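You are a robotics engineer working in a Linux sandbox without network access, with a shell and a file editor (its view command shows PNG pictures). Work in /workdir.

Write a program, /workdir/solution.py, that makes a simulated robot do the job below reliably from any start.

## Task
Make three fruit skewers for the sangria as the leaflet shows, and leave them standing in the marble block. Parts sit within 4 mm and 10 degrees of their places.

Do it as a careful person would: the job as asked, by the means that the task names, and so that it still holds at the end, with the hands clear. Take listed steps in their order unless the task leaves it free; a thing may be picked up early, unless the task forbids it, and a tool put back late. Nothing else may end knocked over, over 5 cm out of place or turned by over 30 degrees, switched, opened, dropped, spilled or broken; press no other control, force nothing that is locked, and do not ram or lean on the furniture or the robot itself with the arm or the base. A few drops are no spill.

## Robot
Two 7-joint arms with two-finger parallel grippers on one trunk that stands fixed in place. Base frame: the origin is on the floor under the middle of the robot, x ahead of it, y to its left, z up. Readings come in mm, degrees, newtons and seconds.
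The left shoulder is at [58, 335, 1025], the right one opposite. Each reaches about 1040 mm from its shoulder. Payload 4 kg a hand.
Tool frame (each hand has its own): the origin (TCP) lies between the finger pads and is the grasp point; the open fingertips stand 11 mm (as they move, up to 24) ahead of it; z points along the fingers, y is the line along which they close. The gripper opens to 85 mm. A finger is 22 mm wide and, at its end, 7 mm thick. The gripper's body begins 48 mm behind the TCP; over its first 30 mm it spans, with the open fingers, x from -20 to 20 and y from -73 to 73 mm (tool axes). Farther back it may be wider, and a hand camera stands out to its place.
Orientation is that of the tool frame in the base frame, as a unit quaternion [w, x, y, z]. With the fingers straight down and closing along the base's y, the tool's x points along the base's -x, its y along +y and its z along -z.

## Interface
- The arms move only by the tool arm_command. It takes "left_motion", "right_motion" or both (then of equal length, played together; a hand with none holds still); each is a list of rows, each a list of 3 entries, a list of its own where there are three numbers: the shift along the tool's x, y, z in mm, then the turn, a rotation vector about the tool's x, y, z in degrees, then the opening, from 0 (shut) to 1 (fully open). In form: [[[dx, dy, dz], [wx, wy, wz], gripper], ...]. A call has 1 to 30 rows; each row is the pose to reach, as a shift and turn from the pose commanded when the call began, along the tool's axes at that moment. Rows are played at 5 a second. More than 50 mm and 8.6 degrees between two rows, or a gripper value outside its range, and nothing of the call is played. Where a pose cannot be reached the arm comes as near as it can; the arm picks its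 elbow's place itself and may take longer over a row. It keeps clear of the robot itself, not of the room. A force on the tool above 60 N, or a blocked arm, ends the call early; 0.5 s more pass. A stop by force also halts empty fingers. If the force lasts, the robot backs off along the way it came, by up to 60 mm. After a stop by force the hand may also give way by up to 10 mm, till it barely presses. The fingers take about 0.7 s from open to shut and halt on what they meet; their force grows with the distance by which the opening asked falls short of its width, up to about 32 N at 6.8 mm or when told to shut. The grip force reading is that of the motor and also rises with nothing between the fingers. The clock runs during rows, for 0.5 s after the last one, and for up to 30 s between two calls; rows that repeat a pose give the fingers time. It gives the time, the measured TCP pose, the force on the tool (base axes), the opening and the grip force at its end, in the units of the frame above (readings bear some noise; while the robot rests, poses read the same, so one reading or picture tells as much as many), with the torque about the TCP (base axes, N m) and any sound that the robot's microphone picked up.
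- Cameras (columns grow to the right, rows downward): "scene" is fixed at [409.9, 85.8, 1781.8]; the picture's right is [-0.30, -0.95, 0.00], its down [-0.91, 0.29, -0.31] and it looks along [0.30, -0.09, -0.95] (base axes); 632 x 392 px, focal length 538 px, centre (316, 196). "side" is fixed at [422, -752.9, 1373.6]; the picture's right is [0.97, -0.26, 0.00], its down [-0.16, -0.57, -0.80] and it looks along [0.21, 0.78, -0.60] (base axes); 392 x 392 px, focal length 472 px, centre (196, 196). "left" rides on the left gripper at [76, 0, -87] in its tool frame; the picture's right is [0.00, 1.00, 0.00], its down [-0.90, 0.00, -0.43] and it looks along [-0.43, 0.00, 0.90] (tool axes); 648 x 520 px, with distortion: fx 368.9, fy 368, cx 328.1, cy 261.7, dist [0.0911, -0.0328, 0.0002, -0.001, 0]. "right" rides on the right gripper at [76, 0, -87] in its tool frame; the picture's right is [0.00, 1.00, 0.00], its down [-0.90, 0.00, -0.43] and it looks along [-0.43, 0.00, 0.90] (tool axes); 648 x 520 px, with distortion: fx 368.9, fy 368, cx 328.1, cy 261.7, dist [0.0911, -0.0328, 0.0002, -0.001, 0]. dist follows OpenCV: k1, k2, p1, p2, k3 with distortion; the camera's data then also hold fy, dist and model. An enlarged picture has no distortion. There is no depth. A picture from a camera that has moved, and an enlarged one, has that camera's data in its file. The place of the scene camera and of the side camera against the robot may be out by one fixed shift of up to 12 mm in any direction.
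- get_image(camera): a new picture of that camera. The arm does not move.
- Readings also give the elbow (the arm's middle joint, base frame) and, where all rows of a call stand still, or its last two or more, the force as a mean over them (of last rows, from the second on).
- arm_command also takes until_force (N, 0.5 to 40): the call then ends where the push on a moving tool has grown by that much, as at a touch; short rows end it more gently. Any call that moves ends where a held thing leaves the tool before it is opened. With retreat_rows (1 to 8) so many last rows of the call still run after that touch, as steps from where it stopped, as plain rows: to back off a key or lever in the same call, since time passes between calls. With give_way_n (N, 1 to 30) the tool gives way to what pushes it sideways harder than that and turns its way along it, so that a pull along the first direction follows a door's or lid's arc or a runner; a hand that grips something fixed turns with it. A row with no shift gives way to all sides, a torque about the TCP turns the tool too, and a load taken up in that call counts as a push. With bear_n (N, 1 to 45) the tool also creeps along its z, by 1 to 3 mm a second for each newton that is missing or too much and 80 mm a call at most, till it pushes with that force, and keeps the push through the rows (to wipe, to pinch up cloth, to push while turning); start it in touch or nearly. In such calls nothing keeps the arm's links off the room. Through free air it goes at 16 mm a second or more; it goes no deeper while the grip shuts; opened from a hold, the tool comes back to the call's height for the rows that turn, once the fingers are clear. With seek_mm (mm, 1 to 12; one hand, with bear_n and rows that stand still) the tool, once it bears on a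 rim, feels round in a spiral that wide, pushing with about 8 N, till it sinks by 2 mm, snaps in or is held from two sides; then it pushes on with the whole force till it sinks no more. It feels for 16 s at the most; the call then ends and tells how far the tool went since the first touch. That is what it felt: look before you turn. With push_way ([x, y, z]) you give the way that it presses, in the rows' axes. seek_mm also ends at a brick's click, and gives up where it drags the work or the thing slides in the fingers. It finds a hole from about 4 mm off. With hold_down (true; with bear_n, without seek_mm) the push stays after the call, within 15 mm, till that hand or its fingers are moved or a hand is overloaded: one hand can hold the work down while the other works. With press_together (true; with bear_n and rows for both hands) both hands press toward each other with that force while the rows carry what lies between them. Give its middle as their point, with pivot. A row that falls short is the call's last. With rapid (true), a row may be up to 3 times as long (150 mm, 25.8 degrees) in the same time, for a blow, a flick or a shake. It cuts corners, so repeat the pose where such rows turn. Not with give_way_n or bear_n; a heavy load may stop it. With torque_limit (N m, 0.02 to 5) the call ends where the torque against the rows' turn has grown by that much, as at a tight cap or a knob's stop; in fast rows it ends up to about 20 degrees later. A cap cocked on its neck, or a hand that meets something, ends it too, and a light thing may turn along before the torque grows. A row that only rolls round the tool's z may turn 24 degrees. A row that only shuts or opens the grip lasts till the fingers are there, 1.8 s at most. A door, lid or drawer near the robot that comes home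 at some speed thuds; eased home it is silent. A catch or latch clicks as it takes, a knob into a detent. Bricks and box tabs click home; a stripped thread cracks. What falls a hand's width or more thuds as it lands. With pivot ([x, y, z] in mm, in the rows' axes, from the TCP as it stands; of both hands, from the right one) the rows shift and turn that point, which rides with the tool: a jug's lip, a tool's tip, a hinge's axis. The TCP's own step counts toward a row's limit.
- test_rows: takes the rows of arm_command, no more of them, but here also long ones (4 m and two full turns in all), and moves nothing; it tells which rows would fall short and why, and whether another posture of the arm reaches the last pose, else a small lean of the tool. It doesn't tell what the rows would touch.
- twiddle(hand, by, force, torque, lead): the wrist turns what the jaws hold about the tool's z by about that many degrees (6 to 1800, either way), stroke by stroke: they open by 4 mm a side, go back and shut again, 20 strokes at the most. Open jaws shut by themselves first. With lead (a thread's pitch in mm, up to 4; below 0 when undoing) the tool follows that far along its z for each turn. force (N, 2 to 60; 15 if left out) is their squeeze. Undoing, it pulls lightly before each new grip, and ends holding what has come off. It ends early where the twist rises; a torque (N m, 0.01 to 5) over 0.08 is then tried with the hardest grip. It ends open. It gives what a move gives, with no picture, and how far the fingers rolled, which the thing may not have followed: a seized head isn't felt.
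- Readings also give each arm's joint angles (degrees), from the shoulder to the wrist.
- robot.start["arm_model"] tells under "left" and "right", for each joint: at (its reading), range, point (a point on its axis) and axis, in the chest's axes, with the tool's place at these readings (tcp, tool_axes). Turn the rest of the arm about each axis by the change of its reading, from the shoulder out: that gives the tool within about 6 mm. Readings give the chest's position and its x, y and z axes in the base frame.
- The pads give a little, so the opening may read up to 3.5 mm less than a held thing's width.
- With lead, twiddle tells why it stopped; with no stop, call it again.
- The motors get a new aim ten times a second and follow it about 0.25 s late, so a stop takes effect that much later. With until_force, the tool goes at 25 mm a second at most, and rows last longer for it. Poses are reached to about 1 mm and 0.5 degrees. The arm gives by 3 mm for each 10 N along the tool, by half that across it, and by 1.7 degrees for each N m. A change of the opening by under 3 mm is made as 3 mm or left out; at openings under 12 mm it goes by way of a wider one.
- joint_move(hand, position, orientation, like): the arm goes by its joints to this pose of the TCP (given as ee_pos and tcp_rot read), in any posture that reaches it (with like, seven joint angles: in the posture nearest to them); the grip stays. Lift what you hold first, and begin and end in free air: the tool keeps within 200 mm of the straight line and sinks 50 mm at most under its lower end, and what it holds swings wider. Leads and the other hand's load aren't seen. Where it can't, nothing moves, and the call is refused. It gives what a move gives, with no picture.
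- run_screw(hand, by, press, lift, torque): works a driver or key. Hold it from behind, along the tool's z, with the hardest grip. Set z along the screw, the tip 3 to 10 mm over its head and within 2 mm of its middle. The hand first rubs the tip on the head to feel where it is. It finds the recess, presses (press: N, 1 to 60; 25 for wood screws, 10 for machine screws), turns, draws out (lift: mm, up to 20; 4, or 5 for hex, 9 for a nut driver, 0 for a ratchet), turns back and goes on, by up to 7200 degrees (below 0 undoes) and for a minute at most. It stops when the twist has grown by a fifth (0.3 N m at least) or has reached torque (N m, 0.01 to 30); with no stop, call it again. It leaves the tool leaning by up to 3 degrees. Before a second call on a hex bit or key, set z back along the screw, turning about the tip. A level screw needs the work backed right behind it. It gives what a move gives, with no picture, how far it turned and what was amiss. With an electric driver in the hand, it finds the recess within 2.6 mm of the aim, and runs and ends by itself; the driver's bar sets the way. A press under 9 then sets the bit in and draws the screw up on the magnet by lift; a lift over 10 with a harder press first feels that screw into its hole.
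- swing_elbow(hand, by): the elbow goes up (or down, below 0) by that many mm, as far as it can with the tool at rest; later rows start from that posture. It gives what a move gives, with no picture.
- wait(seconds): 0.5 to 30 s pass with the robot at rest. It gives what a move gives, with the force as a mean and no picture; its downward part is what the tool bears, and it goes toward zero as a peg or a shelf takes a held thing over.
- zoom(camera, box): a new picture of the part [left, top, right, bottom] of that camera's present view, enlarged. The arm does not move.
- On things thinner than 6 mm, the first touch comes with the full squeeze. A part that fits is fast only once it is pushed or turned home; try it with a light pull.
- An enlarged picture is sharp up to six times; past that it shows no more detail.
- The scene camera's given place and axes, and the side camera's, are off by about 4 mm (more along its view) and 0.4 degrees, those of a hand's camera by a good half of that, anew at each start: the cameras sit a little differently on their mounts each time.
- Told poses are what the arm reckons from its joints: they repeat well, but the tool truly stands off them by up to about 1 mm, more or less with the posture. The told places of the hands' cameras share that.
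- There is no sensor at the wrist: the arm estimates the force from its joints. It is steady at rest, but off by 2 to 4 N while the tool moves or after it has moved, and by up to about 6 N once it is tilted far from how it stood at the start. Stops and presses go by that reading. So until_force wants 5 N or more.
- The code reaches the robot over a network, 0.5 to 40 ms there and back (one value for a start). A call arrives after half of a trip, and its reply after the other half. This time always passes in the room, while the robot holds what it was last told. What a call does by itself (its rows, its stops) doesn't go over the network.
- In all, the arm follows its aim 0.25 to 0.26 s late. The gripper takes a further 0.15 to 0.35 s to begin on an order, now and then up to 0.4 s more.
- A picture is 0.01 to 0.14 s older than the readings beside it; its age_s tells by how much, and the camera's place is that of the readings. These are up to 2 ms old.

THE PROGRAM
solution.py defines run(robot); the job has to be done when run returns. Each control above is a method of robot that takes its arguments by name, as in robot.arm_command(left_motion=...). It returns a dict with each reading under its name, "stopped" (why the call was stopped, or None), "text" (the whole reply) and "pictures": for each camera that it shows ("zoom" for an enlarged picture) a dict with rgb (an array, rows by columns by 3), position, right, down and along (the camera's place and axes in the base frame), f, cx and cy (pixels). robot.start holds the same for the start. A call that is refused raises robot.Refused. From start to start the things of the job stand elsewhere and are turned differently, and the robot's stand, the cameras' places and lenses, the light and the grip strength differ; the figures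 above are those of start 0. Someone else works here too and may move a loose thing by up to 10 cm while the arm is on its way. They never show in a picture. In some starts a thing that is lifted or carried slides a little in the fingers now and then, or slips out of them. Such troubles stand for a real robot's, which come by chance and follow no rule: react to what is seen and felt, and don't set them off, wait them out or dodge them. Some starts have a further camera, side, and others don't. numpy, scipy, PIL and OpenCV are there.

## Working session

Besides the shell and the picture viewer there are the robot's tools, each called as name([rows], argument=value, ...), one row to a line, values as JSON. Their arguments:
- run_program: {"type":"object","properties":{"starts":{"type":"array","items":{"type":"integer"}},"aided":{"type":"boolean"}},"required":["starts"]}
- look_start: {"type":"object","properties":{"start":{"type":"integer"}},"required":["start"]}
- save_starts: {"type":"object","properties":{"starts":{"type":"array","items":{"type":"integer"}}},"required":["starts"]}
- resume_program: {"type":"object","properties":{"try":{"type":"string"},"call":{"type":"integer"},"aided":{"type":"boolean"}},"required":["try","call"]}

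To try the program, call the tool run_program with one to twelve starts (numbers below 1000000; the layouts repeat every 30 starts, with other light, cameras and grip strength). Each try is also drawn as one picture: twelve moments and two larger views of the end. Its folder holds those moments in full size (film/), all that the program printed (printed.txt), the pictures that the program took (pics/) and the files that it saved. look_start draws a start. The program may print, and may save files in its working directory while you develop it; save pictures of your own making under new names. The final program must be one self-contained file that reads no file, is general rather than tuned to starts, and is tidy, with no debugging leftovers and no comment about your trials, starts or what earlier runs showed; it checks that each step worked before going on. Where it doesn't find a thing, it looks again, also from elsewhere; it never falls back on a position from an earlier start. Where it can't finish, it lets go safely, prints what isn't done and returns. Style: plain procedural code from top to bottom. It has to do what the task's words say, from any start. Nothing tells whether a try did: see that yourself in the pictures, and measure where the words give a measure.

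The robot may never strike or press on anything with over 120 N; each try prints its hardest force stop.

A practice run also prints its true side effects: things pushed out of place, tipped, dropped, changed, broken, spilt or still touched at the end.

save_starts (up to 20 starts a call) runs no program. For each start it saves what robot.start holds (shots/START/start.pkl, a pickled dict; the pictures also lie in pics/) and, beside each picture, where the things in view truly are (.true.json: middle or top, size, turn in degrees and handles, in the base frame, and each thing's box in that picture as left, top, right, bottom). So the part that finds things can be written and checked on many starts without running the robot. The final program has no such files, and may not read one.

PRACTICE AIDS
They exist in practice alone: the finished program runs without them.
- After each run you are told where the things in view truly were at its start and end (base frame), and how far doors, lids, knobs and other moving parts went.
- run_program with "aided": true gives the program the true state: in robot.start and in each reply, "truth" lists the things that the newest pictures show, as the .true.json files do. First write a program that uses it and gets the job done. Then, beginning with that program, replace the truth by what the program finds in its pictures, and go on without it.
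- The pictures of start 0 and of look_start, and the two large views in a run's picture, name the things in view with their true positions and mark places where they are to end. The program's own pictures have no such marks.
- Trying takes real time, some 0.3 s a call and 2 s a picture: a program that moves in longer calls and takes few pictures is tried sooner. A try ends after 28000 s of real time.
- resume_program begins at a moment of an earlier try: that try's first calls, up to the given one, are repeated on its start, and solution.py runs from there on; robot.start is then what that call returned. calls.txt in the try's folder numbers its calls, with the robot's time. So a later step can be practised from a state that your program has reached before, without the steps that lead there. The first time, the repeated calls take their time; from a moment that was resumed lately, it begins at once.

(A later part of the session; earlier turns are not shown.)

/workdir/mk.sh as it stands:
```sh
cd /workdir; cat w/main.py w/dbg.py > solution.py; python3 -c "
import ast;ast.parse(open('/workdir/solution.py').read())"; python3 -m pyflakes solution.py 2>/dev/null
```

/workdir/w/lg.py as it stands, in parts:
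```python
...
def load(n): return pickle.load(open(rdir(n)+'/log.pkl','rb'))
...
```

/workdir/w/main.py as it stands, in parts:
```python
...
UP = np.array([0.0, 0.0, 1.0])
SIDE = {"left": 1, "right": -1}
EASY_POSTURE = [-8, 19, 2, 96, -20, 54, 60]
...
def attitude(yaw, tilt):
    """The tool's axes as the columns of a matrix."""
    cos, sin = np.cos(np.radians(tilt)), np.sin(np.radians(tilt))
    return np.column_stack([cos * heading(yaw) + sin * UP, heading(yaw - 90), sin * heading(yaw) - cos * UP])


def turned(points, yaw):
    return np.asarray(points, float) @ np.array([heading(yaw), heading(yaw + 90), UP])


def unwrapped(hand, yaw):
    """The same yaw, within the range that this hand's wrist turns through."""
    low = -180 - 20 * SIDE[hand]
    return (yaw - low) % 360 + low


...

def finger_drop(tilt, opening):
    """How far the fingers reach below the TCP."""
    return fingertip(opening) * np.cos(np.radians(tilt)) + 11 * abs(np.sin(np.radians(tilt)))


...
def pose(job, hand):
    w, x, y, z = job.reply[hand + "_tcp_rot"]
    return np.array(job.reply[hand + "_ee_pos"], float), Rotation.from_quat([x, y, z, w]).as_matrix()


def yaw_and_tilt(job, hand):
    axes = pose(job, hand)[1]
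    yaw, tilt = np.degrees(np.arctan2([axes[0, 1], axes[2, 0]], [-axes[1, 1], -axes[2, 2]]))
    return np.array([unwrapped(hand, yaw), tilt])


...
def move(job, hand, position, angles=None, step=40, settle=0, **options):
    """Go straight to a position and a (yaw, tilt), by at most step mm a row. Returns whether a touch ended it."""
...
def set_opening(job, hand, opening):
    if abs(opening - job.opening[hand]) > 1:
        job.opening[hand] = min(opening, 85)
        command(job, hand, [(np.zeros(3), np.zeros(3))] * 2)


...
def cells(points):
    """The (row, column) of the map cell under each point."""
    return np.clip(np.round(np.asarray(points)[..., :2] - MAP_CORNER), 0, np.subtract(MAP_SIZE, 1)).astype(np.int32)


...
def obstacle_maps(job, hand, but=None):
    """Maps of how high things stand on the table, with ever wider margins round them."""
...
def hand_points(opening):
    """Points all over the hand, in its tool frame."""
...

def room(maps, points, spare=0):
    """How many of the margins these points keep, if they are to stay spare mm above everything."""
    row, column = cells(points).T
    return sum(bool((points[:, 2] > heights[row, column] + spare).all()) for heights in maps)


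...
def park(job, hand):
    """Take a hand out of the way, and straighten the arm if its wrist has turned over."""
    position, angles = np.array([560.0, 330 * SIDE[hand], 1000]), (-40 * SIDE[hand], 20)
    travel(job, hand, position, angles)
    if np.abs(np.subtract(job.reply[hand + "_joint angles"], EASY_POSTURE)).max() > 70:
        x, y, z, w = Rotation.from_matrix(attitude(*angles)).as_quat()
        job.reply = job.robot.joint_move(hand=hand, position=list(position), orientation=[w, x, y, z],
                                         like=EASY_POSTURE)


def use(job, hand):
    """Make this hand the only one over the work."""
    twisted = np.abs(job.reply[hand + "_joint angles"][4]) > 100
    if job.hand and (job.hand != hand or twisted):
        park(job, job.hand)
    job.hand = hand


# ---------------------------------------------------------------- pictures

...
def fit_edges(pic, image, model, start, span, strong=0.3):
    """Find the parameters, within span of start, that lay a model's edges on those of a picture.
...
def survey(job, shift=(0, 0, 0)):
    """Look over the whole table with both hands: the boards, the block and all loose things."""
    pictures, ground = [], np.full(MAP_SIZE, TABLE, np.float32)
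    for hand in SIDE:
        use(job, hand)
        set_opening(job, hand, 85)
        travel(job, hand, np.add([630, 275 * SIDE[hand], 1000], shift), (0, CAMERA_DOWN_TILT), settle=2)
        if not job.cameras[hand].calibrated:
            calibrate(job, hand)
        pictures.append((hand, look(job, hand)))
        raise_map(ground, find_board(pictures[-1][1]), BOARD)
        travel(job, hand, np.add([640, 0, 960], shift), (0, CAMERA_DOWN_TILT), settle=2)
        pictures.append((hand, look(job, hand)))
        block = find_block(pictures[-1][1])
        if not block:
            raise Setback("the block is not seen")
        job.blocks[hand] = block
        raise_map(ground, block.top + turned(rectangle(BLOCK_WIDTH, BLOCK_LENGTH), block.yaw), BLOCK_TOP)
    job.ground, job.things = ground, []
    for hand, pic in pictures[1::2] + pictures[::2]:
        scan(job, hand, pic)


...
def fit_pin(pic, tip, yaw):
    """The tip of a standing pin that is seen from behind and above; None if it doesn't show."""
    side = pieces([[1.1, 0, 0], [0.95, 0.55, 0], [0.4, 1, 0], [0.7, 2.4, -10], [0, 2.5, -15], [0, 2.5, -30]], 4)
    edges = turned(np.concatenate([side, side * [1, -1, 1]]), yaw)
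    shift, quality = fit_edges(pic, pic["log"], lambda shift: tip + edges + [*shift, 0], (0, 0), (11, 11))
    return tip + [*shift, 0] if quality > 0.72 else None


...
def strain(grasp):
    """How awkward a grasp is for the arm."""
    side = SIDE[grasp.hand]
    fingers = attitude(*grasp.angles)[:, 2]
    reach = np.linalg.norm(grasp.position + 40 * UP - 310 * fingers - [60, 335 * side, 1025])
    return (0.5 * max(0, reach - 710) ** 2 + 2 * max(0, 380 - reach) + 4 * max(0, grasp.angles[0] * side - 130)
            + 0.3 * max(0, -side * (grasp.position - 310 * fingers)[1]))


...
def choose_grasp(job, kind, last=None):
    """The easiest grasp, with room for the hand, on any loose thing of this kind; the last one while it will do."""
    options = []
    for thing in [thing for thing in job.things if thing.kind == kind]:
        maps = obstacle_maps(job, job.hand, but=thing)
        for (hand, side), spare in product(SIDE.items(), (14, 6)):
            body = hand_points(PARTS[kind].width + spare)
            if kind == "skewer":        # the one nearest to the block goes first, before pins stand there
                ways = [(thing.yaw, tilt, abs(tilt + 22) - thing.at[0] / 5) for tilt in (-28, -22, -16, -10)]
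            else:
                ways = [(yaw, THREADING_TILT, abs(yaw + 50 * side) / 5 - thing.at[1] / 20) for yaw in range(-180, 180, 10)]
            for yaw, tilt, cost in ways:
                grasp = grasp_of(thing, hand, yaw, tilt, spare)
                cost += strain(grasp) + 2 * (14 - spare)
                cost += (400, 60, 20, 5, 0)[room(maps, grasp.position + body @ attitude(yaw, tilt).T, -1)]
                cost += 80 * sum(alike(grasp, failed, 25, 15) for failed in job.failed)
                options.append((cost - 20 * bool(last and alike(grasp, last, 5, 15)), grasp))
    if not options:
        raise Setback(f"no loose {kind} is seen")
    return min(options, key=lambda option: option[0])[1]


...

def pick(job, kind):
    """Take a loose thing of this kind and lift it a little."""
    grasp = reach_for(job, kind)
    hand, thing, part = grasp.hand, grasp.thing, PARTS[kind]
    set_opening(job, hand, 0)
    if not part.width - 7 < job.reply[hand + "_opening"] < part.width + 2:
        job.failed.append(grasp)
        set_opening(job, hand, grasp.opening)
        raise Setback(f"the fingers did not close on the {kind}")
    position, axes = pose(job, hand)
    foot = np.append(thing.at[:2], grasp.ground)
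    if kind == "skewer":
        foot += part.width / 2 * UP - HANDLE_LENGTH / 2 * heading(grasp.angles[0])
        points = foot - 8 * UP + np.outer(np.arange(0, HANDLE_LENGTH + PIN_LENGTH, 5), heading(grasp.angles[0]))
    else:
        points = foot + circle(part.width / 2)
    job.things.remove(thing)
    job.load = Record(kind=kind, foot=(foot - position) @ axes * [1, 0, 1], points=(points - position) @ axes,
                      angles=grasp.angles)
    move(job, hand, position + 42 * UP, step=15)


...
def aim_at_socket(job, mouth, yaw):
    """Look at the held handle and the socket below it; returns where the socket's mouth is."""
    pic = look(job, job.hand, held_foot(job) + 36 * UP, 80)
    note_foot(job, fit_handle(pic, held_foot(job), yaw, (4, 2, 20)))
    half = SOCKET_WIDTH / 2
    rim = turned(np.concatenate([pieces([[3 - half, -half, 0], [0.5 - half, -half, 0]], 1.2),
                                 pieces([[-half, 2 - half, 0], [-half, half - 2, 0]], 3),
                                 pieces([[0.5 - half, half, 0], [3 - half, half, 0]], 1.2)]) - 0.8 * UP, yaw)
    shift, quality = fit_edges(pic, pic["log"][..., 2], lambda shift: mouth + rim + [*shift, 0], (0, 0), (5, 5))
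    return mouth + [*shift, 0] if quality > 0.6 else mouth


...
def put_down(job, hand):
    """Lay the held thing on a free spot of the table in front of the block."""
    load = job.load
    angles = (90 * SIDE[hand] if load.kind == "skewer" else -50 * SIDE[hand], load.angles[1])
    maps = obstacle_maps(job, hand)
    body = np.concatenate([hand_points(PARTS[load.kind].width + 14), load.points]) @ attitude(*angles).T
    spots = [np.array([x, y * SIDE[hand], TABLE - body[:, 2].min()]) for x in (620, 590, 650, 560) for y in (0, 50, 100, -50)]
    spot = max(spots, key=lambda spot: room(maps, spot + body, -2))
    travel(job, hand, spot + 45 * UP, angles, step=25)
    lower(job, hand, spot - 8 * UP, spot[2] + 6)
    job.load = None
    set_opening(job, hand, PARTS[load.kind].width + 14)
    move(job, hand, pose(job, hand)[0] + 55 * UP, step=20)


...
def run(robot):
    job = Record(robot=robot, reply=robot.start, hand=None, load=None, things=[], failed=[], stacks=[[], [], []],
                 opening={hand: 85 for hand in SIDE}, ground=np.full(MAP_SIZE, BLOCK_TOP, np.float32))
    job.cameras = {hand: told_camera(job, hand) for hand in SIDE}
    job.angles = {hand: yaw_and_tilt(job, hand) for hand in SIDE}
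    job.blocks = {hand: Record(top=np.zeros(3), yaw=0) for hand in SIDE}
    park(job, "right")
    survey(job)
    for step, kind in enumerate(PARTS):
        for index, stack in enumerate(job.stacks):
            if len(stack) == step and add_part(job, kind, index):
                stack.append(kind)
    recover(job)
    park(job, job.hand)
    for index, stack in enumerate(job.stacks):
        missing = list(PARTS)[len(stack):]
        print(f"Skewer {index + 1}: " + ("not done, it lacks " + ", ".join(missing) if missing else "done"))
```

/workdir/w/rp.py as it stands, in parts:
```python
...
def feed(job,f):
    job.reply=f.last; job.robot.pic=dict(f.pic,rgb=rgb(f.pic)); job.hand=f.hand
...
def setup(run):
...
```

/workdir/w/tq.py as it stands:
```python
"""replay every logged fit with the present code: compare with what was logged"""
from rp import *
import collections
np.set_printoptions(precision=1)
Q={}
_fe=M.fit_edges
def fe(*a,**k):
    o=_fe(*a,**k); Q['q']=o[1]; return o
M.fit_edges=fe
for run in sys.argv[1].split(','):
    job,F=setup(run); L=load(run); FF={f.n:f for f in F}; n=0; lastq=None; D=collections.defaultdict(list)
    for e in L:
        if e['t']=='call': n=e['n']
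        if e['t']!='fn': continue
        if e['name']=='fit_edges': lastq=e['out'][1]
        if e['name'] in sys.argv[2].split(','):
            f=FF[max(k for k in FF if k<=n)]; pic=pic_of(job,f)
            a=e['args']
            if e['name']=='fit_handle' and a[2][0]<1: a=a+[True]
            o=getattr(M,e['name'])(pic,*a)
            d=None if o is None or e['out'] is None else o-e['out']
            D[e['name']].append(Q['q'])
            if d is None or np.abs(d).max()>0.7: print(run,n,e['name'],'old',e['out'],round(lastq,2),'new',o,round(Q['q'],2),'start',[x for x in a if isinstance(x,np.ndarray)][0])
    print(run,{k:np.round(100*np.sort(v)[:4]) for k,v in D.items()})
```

View /workdir/w/o.png

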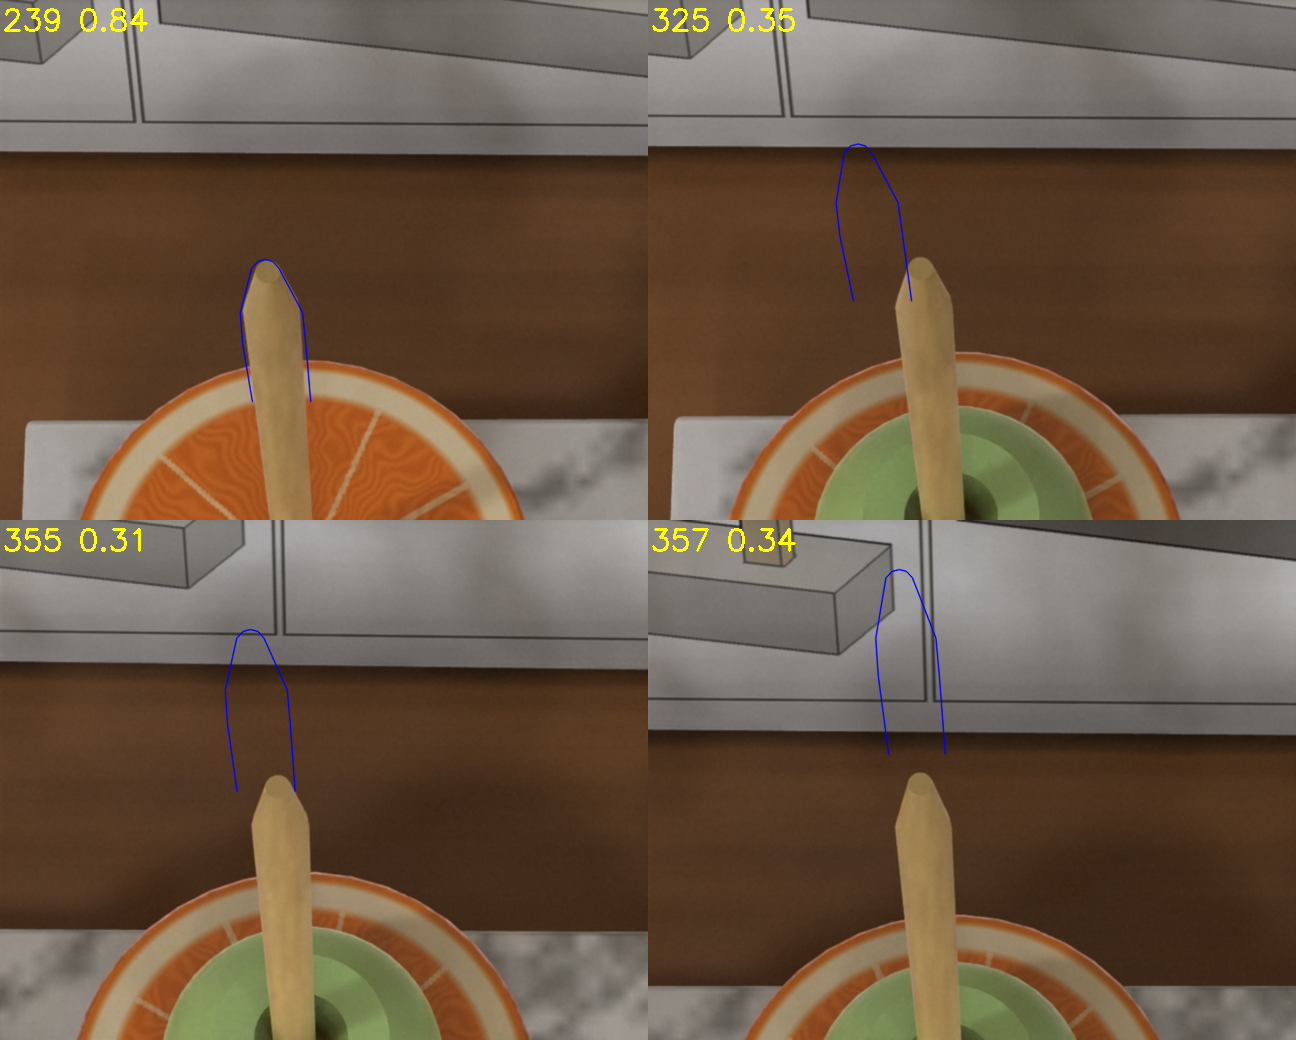

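```bash
cd /workdir/w; python3 - <<'EOF'
s=open('main.py').read()
def rep(a,b):
    global s
    assert s.count(a)==1,(s.count(a),a)
    s=s.replace(a,b)
rep('''    edges = turned(np.concatenate([side, side * [1, -1, 1]]), yaw)
    shift, quality = fit_edges(pic, pic["log"], lambda shift: tip + edges + [*shift, 0], (0, 0), (11, 11))
    return tip + [*shift, 0] if quality > 0.72 else None
''','''    edges = np.concatenate([side, side * [1, -1, 1]])
    fits = [fit_edges(pic, pic["log"], lambda shift: tip + turned(edges + [*shift, 0], yaw), (ahead, 0), (3, 11))
            for ahead in (-10, -5, 0, 5, 10)]
    shift, quality = max(fits, key=lambda fit: fit[1])
    return tip + turned([*shift, 0], yaw) if quality > 0.72 else None
''')
open('main.py','w').write(s)
s=open('tq.py').read()
s=s.replace("Q['q']=o[1]; return o","Q['q']=max(Q.get('q',0),o[1]); return o").replace("a=e['args']","a=e['args']; Q['q']=0")
open('tq.py','w').write(s)
EOF
time timeout 500 python3 tq.py 12.0,12.1,12.5,12.6,11.2 fit_pin
cat > tr.py <<'EOF'
from rp import *
import collections
np.set_printoptions(precision=1)
Q={}
_fe=M.fit_edges
def fe(*a,**k):
    o=_fe(*a,**k); Q['o']=o; return o
M.fit_edges=fe
for run in sys.argv[1].split(','):
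    job,F=setup(run); L=load(run); FF={f.n:f for f in F}; n=0
    for e in L:
        if e['t']=='call': n=e['n']
        if e['t']!='fn': continue
        if e['name']=='fit_edges': last=e['out']
        if e['name']=='aim_at_socket':
            f=FF[n]; feed(job,f); job.load=Record(kind='skewer',foot=e['load'][1]); M.aim_at_socket(job,*e['args'])
            print(run,n,last[0],round(last[1],2),'|',Q['o'][0],round(Q['o'][1],2))
EOF
timeout 300 python3 tr.py 12.0,12.1,12.5,12.6,11.2
```

```text
12.0 {'fit_pin': array([80., 81., 83., 89.])}
12.1 239 fit_pin old None 0.37 new [744.7  56.2 923. ] 0.84 start [749.8  52.2 923. ]
12.1 325 fit_pin old None 0.36 new [745.1  56.1 923. ] 0.82 start [749.8  52.2 923. ]
12.1 355 fit_pin old None 0.36 new [747.1 -22.4 923. ] 0.84 start [751.5 -25.8 923. ]
12.1 {'fit_pin': array([76., 82., 83., 84.])}
12.5 {'fit_pin': array([81., 82., 85., 87.])}
12.6 {'fit_pin': array([83., 84., 84., 88.])}
11.2 {'fit_pin': array([82., 84., 85., 88.])}
12.0 26 [-1.8  0.6] 0.92 | [-1.8  0.7] 0.92
12.0 29 [-0.   0.2] 0.91 | [-0.1  0.2] 0.91
12.0 52 [4.6 0.3] 0.53 | [4.7 0.3] 0.53
12.0 55 [-1.2 -0.5] 0.89 | [-1.2 -0.5] 0.89
12.0 78 [-1.5  0.8] 0.91 | [-1.6  0.8] 0.91
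12.0 81 [ 0.1 -1.5] 0.9 | [ 0.1 -1.4] 0.9
12.1 27 [1.8 1.7] 0.39 | [5.9 1.7] 0.55
12.1 30 [-1.5  1.4] 0.91 | [-1.5  1.4] 0.91
12.1 53 [-1.   0.2] 0.87 | [-1.   0.2] 0.87
12.1 56 [-0.3  0.2] 0.87 | [-0.3  0.2] 0.87
12.1 104 [ 5.1 -0.6] 0.53 | [ 5.1 -0.6] 0.53
12.1 107 [-1.1 -1. ] 0.9 | [-1.2 -1. ] 0.9
12.5 26 [-1.3  0. ] 0.93 | [-1.3  0. ] 0.93
12.5 29 [-0.1 -0.2] 0.91 | [-0.1 -0.2] 0.91
12.5 51 [1.4 0.3] 0.47 | [ 5.7 -1.6] 0.47
12.5 54 [-1.7  0.9] 0.91 | [-1.7  0.8] 0.91
12.5 77 [ 1.6 -1.6] 0.38 | [ 5.9 -0.7] 0.4
12.5 80 [-1.3  0.1] 0.87 | [-1.3  0.1] 0.87
12.6 26 [1.5 0.8] 0.44 | [5.  0.4] 0.43
12.6 29 [-2.5  1.1] 0.94 | [-2.6  1.1] 0.94
12.6 51 [ 6.8 -1.5] 0.56 | [ 4.4 -1.2] 0.48
12.6 54 [-2.   0.6] 0.92 | [-2.1  0.7] 0.92
12.6 77 [ 6.8 -0.9] 0.52 | [ 5.  -0.7] 0.4
12.6 80 [-1.7  1.7] 0.87 | [-1.7  1.7] 0.87
11.2 26 [-0.9 -0.4] 0.55 | [-0.9 -0.4] 0.55
11.2 29 [-1.3 -0.3] 0.91 | [-1.3 -0.3] 0.91
11.2 52 [-1.4 -0.3] 0.97 | [-1.4 -0.3] 0.97
11.2 55 [-0.1 -0.4] 0.94 | [-0.1 -0.5] 0.94
11.2 78 [ 6.1 -2. ] 0.57 | [ 6. -2.] 0.57
11.2 81 [-3.1 -0.4] 0.91 | [-3.2 -0.4] 0.91
real	0m21.339s
user	0m21.212s
sys	0m0.635s
```

```bash
cd /workdir/w; python3 - <<'EOF'
s=open('main.py').read()
def rep(a,b):
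    global s
    assert s.count(a)==1,(s.count(a),a)
    s=s.replace(a,b)
rep("if quality > 0.6 else mouth","if quality > 0.7 else mouth")
rep('''def finger_drop(''','''def stretch(hand, position, angles):
    """How far the wrist is from the shoulder in this pose."""
    return np.linalg.norm(position - 310 * attitude(*angles)[:, 2] - [58, 335 * SIDE[hand], 1025])


def finger_drop(''')
a=s.index('def room('); b=s.index('# ---------------------------------------------------------------- pictures')
s=s[:a]+'''def crowding(maps, points, spare=0):
    """A cost for points that are to stay spare mm above everything: 0 if they keep the widest margin."""
    row, column = cells(points).T
    return (400, 60, 20, 5, 0)[sum(bool((points[:, 2] > heights[row, column] + spare).all()) for heights in maps)]


def travel(job, hand, position, angles, step=40, settle=0):
    """Go to a pose: straight if that way is free, or else over or round what is in the way."""
    def cost(route):
        poses = np.concatenate([np.linspace(a, b, int(np.linalg.norm((b - a) / [12, 12, 12, 5, 5])) + 2)
                                for a, b in zip(route, route[1:])])
        return (max(crowding(maps, p[:3] + body @ attitude(*p[3:]).T, 5) for p in poses)
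                + 3 * max(0, max(stretch(hand, p[:3], p[3:]) for p in poses) - 728))

    maps = obstacle_maps(job, hand)
    body = np.concatenate([hand_points(job.opening[hand])] + ([job.load.points] if job.load else []))
    start = np.concatenate([pose(job, hand)[0], yaw_and_tilt(job, hand)])
    goal = np.array([*position, unwrapped(hand, angles[0]), angles[1]])
    routes = [[start, goal]]
    if cost(routes[0]):
        for level, rounding in product((850, 900, 960, 1010), (False, True)):
            ends = [np.array([*p[:2], max(p[2], level), *p[3:]]) for p in (start, goal)]
            nearer = [np.array([min(p[0], 580), *p[1:]]) for p in ends if rounding]
            routes.append([ends[0], *nearer, ends[1]])
    last = start
    for point in min(routes, key=cost):
        if not (np.allclose(point, last) or np.allclose(point, goal)):
            move(job, hand, point[:3], point[3:], step)
        last = point
    move(job, hand, goal[:3], goal[3:], step, settle)


def park(job, hand):
    """Take a hand out of the way, and bring the arm back to its easy posture."""
    position, angles = np.array([560.0, 330 * SIDE[hand], 1000]), (-40 * SIDE[hand], 20)
    travel(job, hand, position, angles)
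    if np.abs(np.subtract(job.reply[hand + "_joint angles"], EASY_POSTURE)).max() > 40:
        x, y, z, w = Rotation.from_matrix(attitude(*angles)).as_quat()
        job.reply = job.robot.joint_move(hand=hand, position=list(position), orientation=[w, x, y, z],
                                         like=EASY_POSTURE)


def use(job, hand):
    """Make this hand the only one over the work, with its wrist the right way round."""
    *_, twist, bend, _ = job.reply[hand + "_joint angles"]
    if job.hand and (job.hand != hand or abs(twist) > 60 or bend < 0):
        park(job, job.hand)
    job.hand = hand


'''+s[b:]
rep('''    fingers = attitude(*grasp.angles)[:, 2]
    reach = np.linalg.norm(grasp.position + 40 * UP - 310 * fingers - [60, 335 * side, 1025])
    return (0.5 * max(0, reach - 710) ** 2 + 2 * max(0, 380 - reach) + 4 * max(0, grasp.angles[0] * side - 130)
            + 0.3 * max(0, -side * (grasp.position - 310 * fingers)[1]))
''','''    reach = stretch(grasp.hand, grasp.position + 40 * UP, grasp.angles)
    crossing = -side * (grasp.position - 310 * attitude(*grasp.angles)[:, 2])[1]
    twist = abs(grasp.angles[0] * side + 15)
    return 0.5 * max(0, reach - 710) ** 2 + 2 * max(0, 380 - reach) + 0.3 * max(0, crossing) + 4 * max(0, twist - 145)
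''')
rep('''                cost += (400, 60, 20, 5, 0)[room(maps, grasp.position + body @ attitude(yaw, tilt).T, -1)]
''','''                cost += crowding(maps, grasp.position + body @ attitude(yaw, tilt).T, -1)
''')
rep("spot = max(spots, key=lambda spot: room(maps, spot + body, -2))","spot = min(spots, key=lambda spot: crowding(maps, spot + body, -2))")
rep('''            pick(job, kind)
''','''            park(job, job.hand)
            pick(job, kind)
''')
rep('''        use(job, hand)
        job.opening[hand] = planned.opening''','''        use(job, hand)
        job.opening[hand] = planned.opening''')
rep('''    """Make this hand the only one over the work, with its wrist the right way round."""
    *_, twist, bend, _ = job.reply[hand + "_joint angles"]
    if job.hand and (job.hand != hand or abs(twist) > 60 or bend < 0):
        park(job, job.hand)
''','''    """Make this hand the only one over the work."""
    if job.hand != hand:
        park(job, job.hand)
''')
rep('''    travel(job, hand, position, angles)
    if np.abs(np.subtract''','''    if np.linalg.norm(pose(job, hand)[0] - position) > 5:
        travel(job, hand, position, angles)
    if np.abs(np.subtract''')
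rep('''    for hand in SIDE:
        use(job, hand)
        set_opening(job, hand, 85)
''','''    for hand in SIDE:
        park(job, job.hand)
        job.hand = hand
        set_opening(job, hand, 85)
''')
rep("hand=None, load=None","hand=\"right\", load=None")
rep('''    park(job, "right")
''','')
open('main.py','w').write(s)
EOF
grep -n "room(" main.py; sh ../mk.sh
```

```text
(no output)
```

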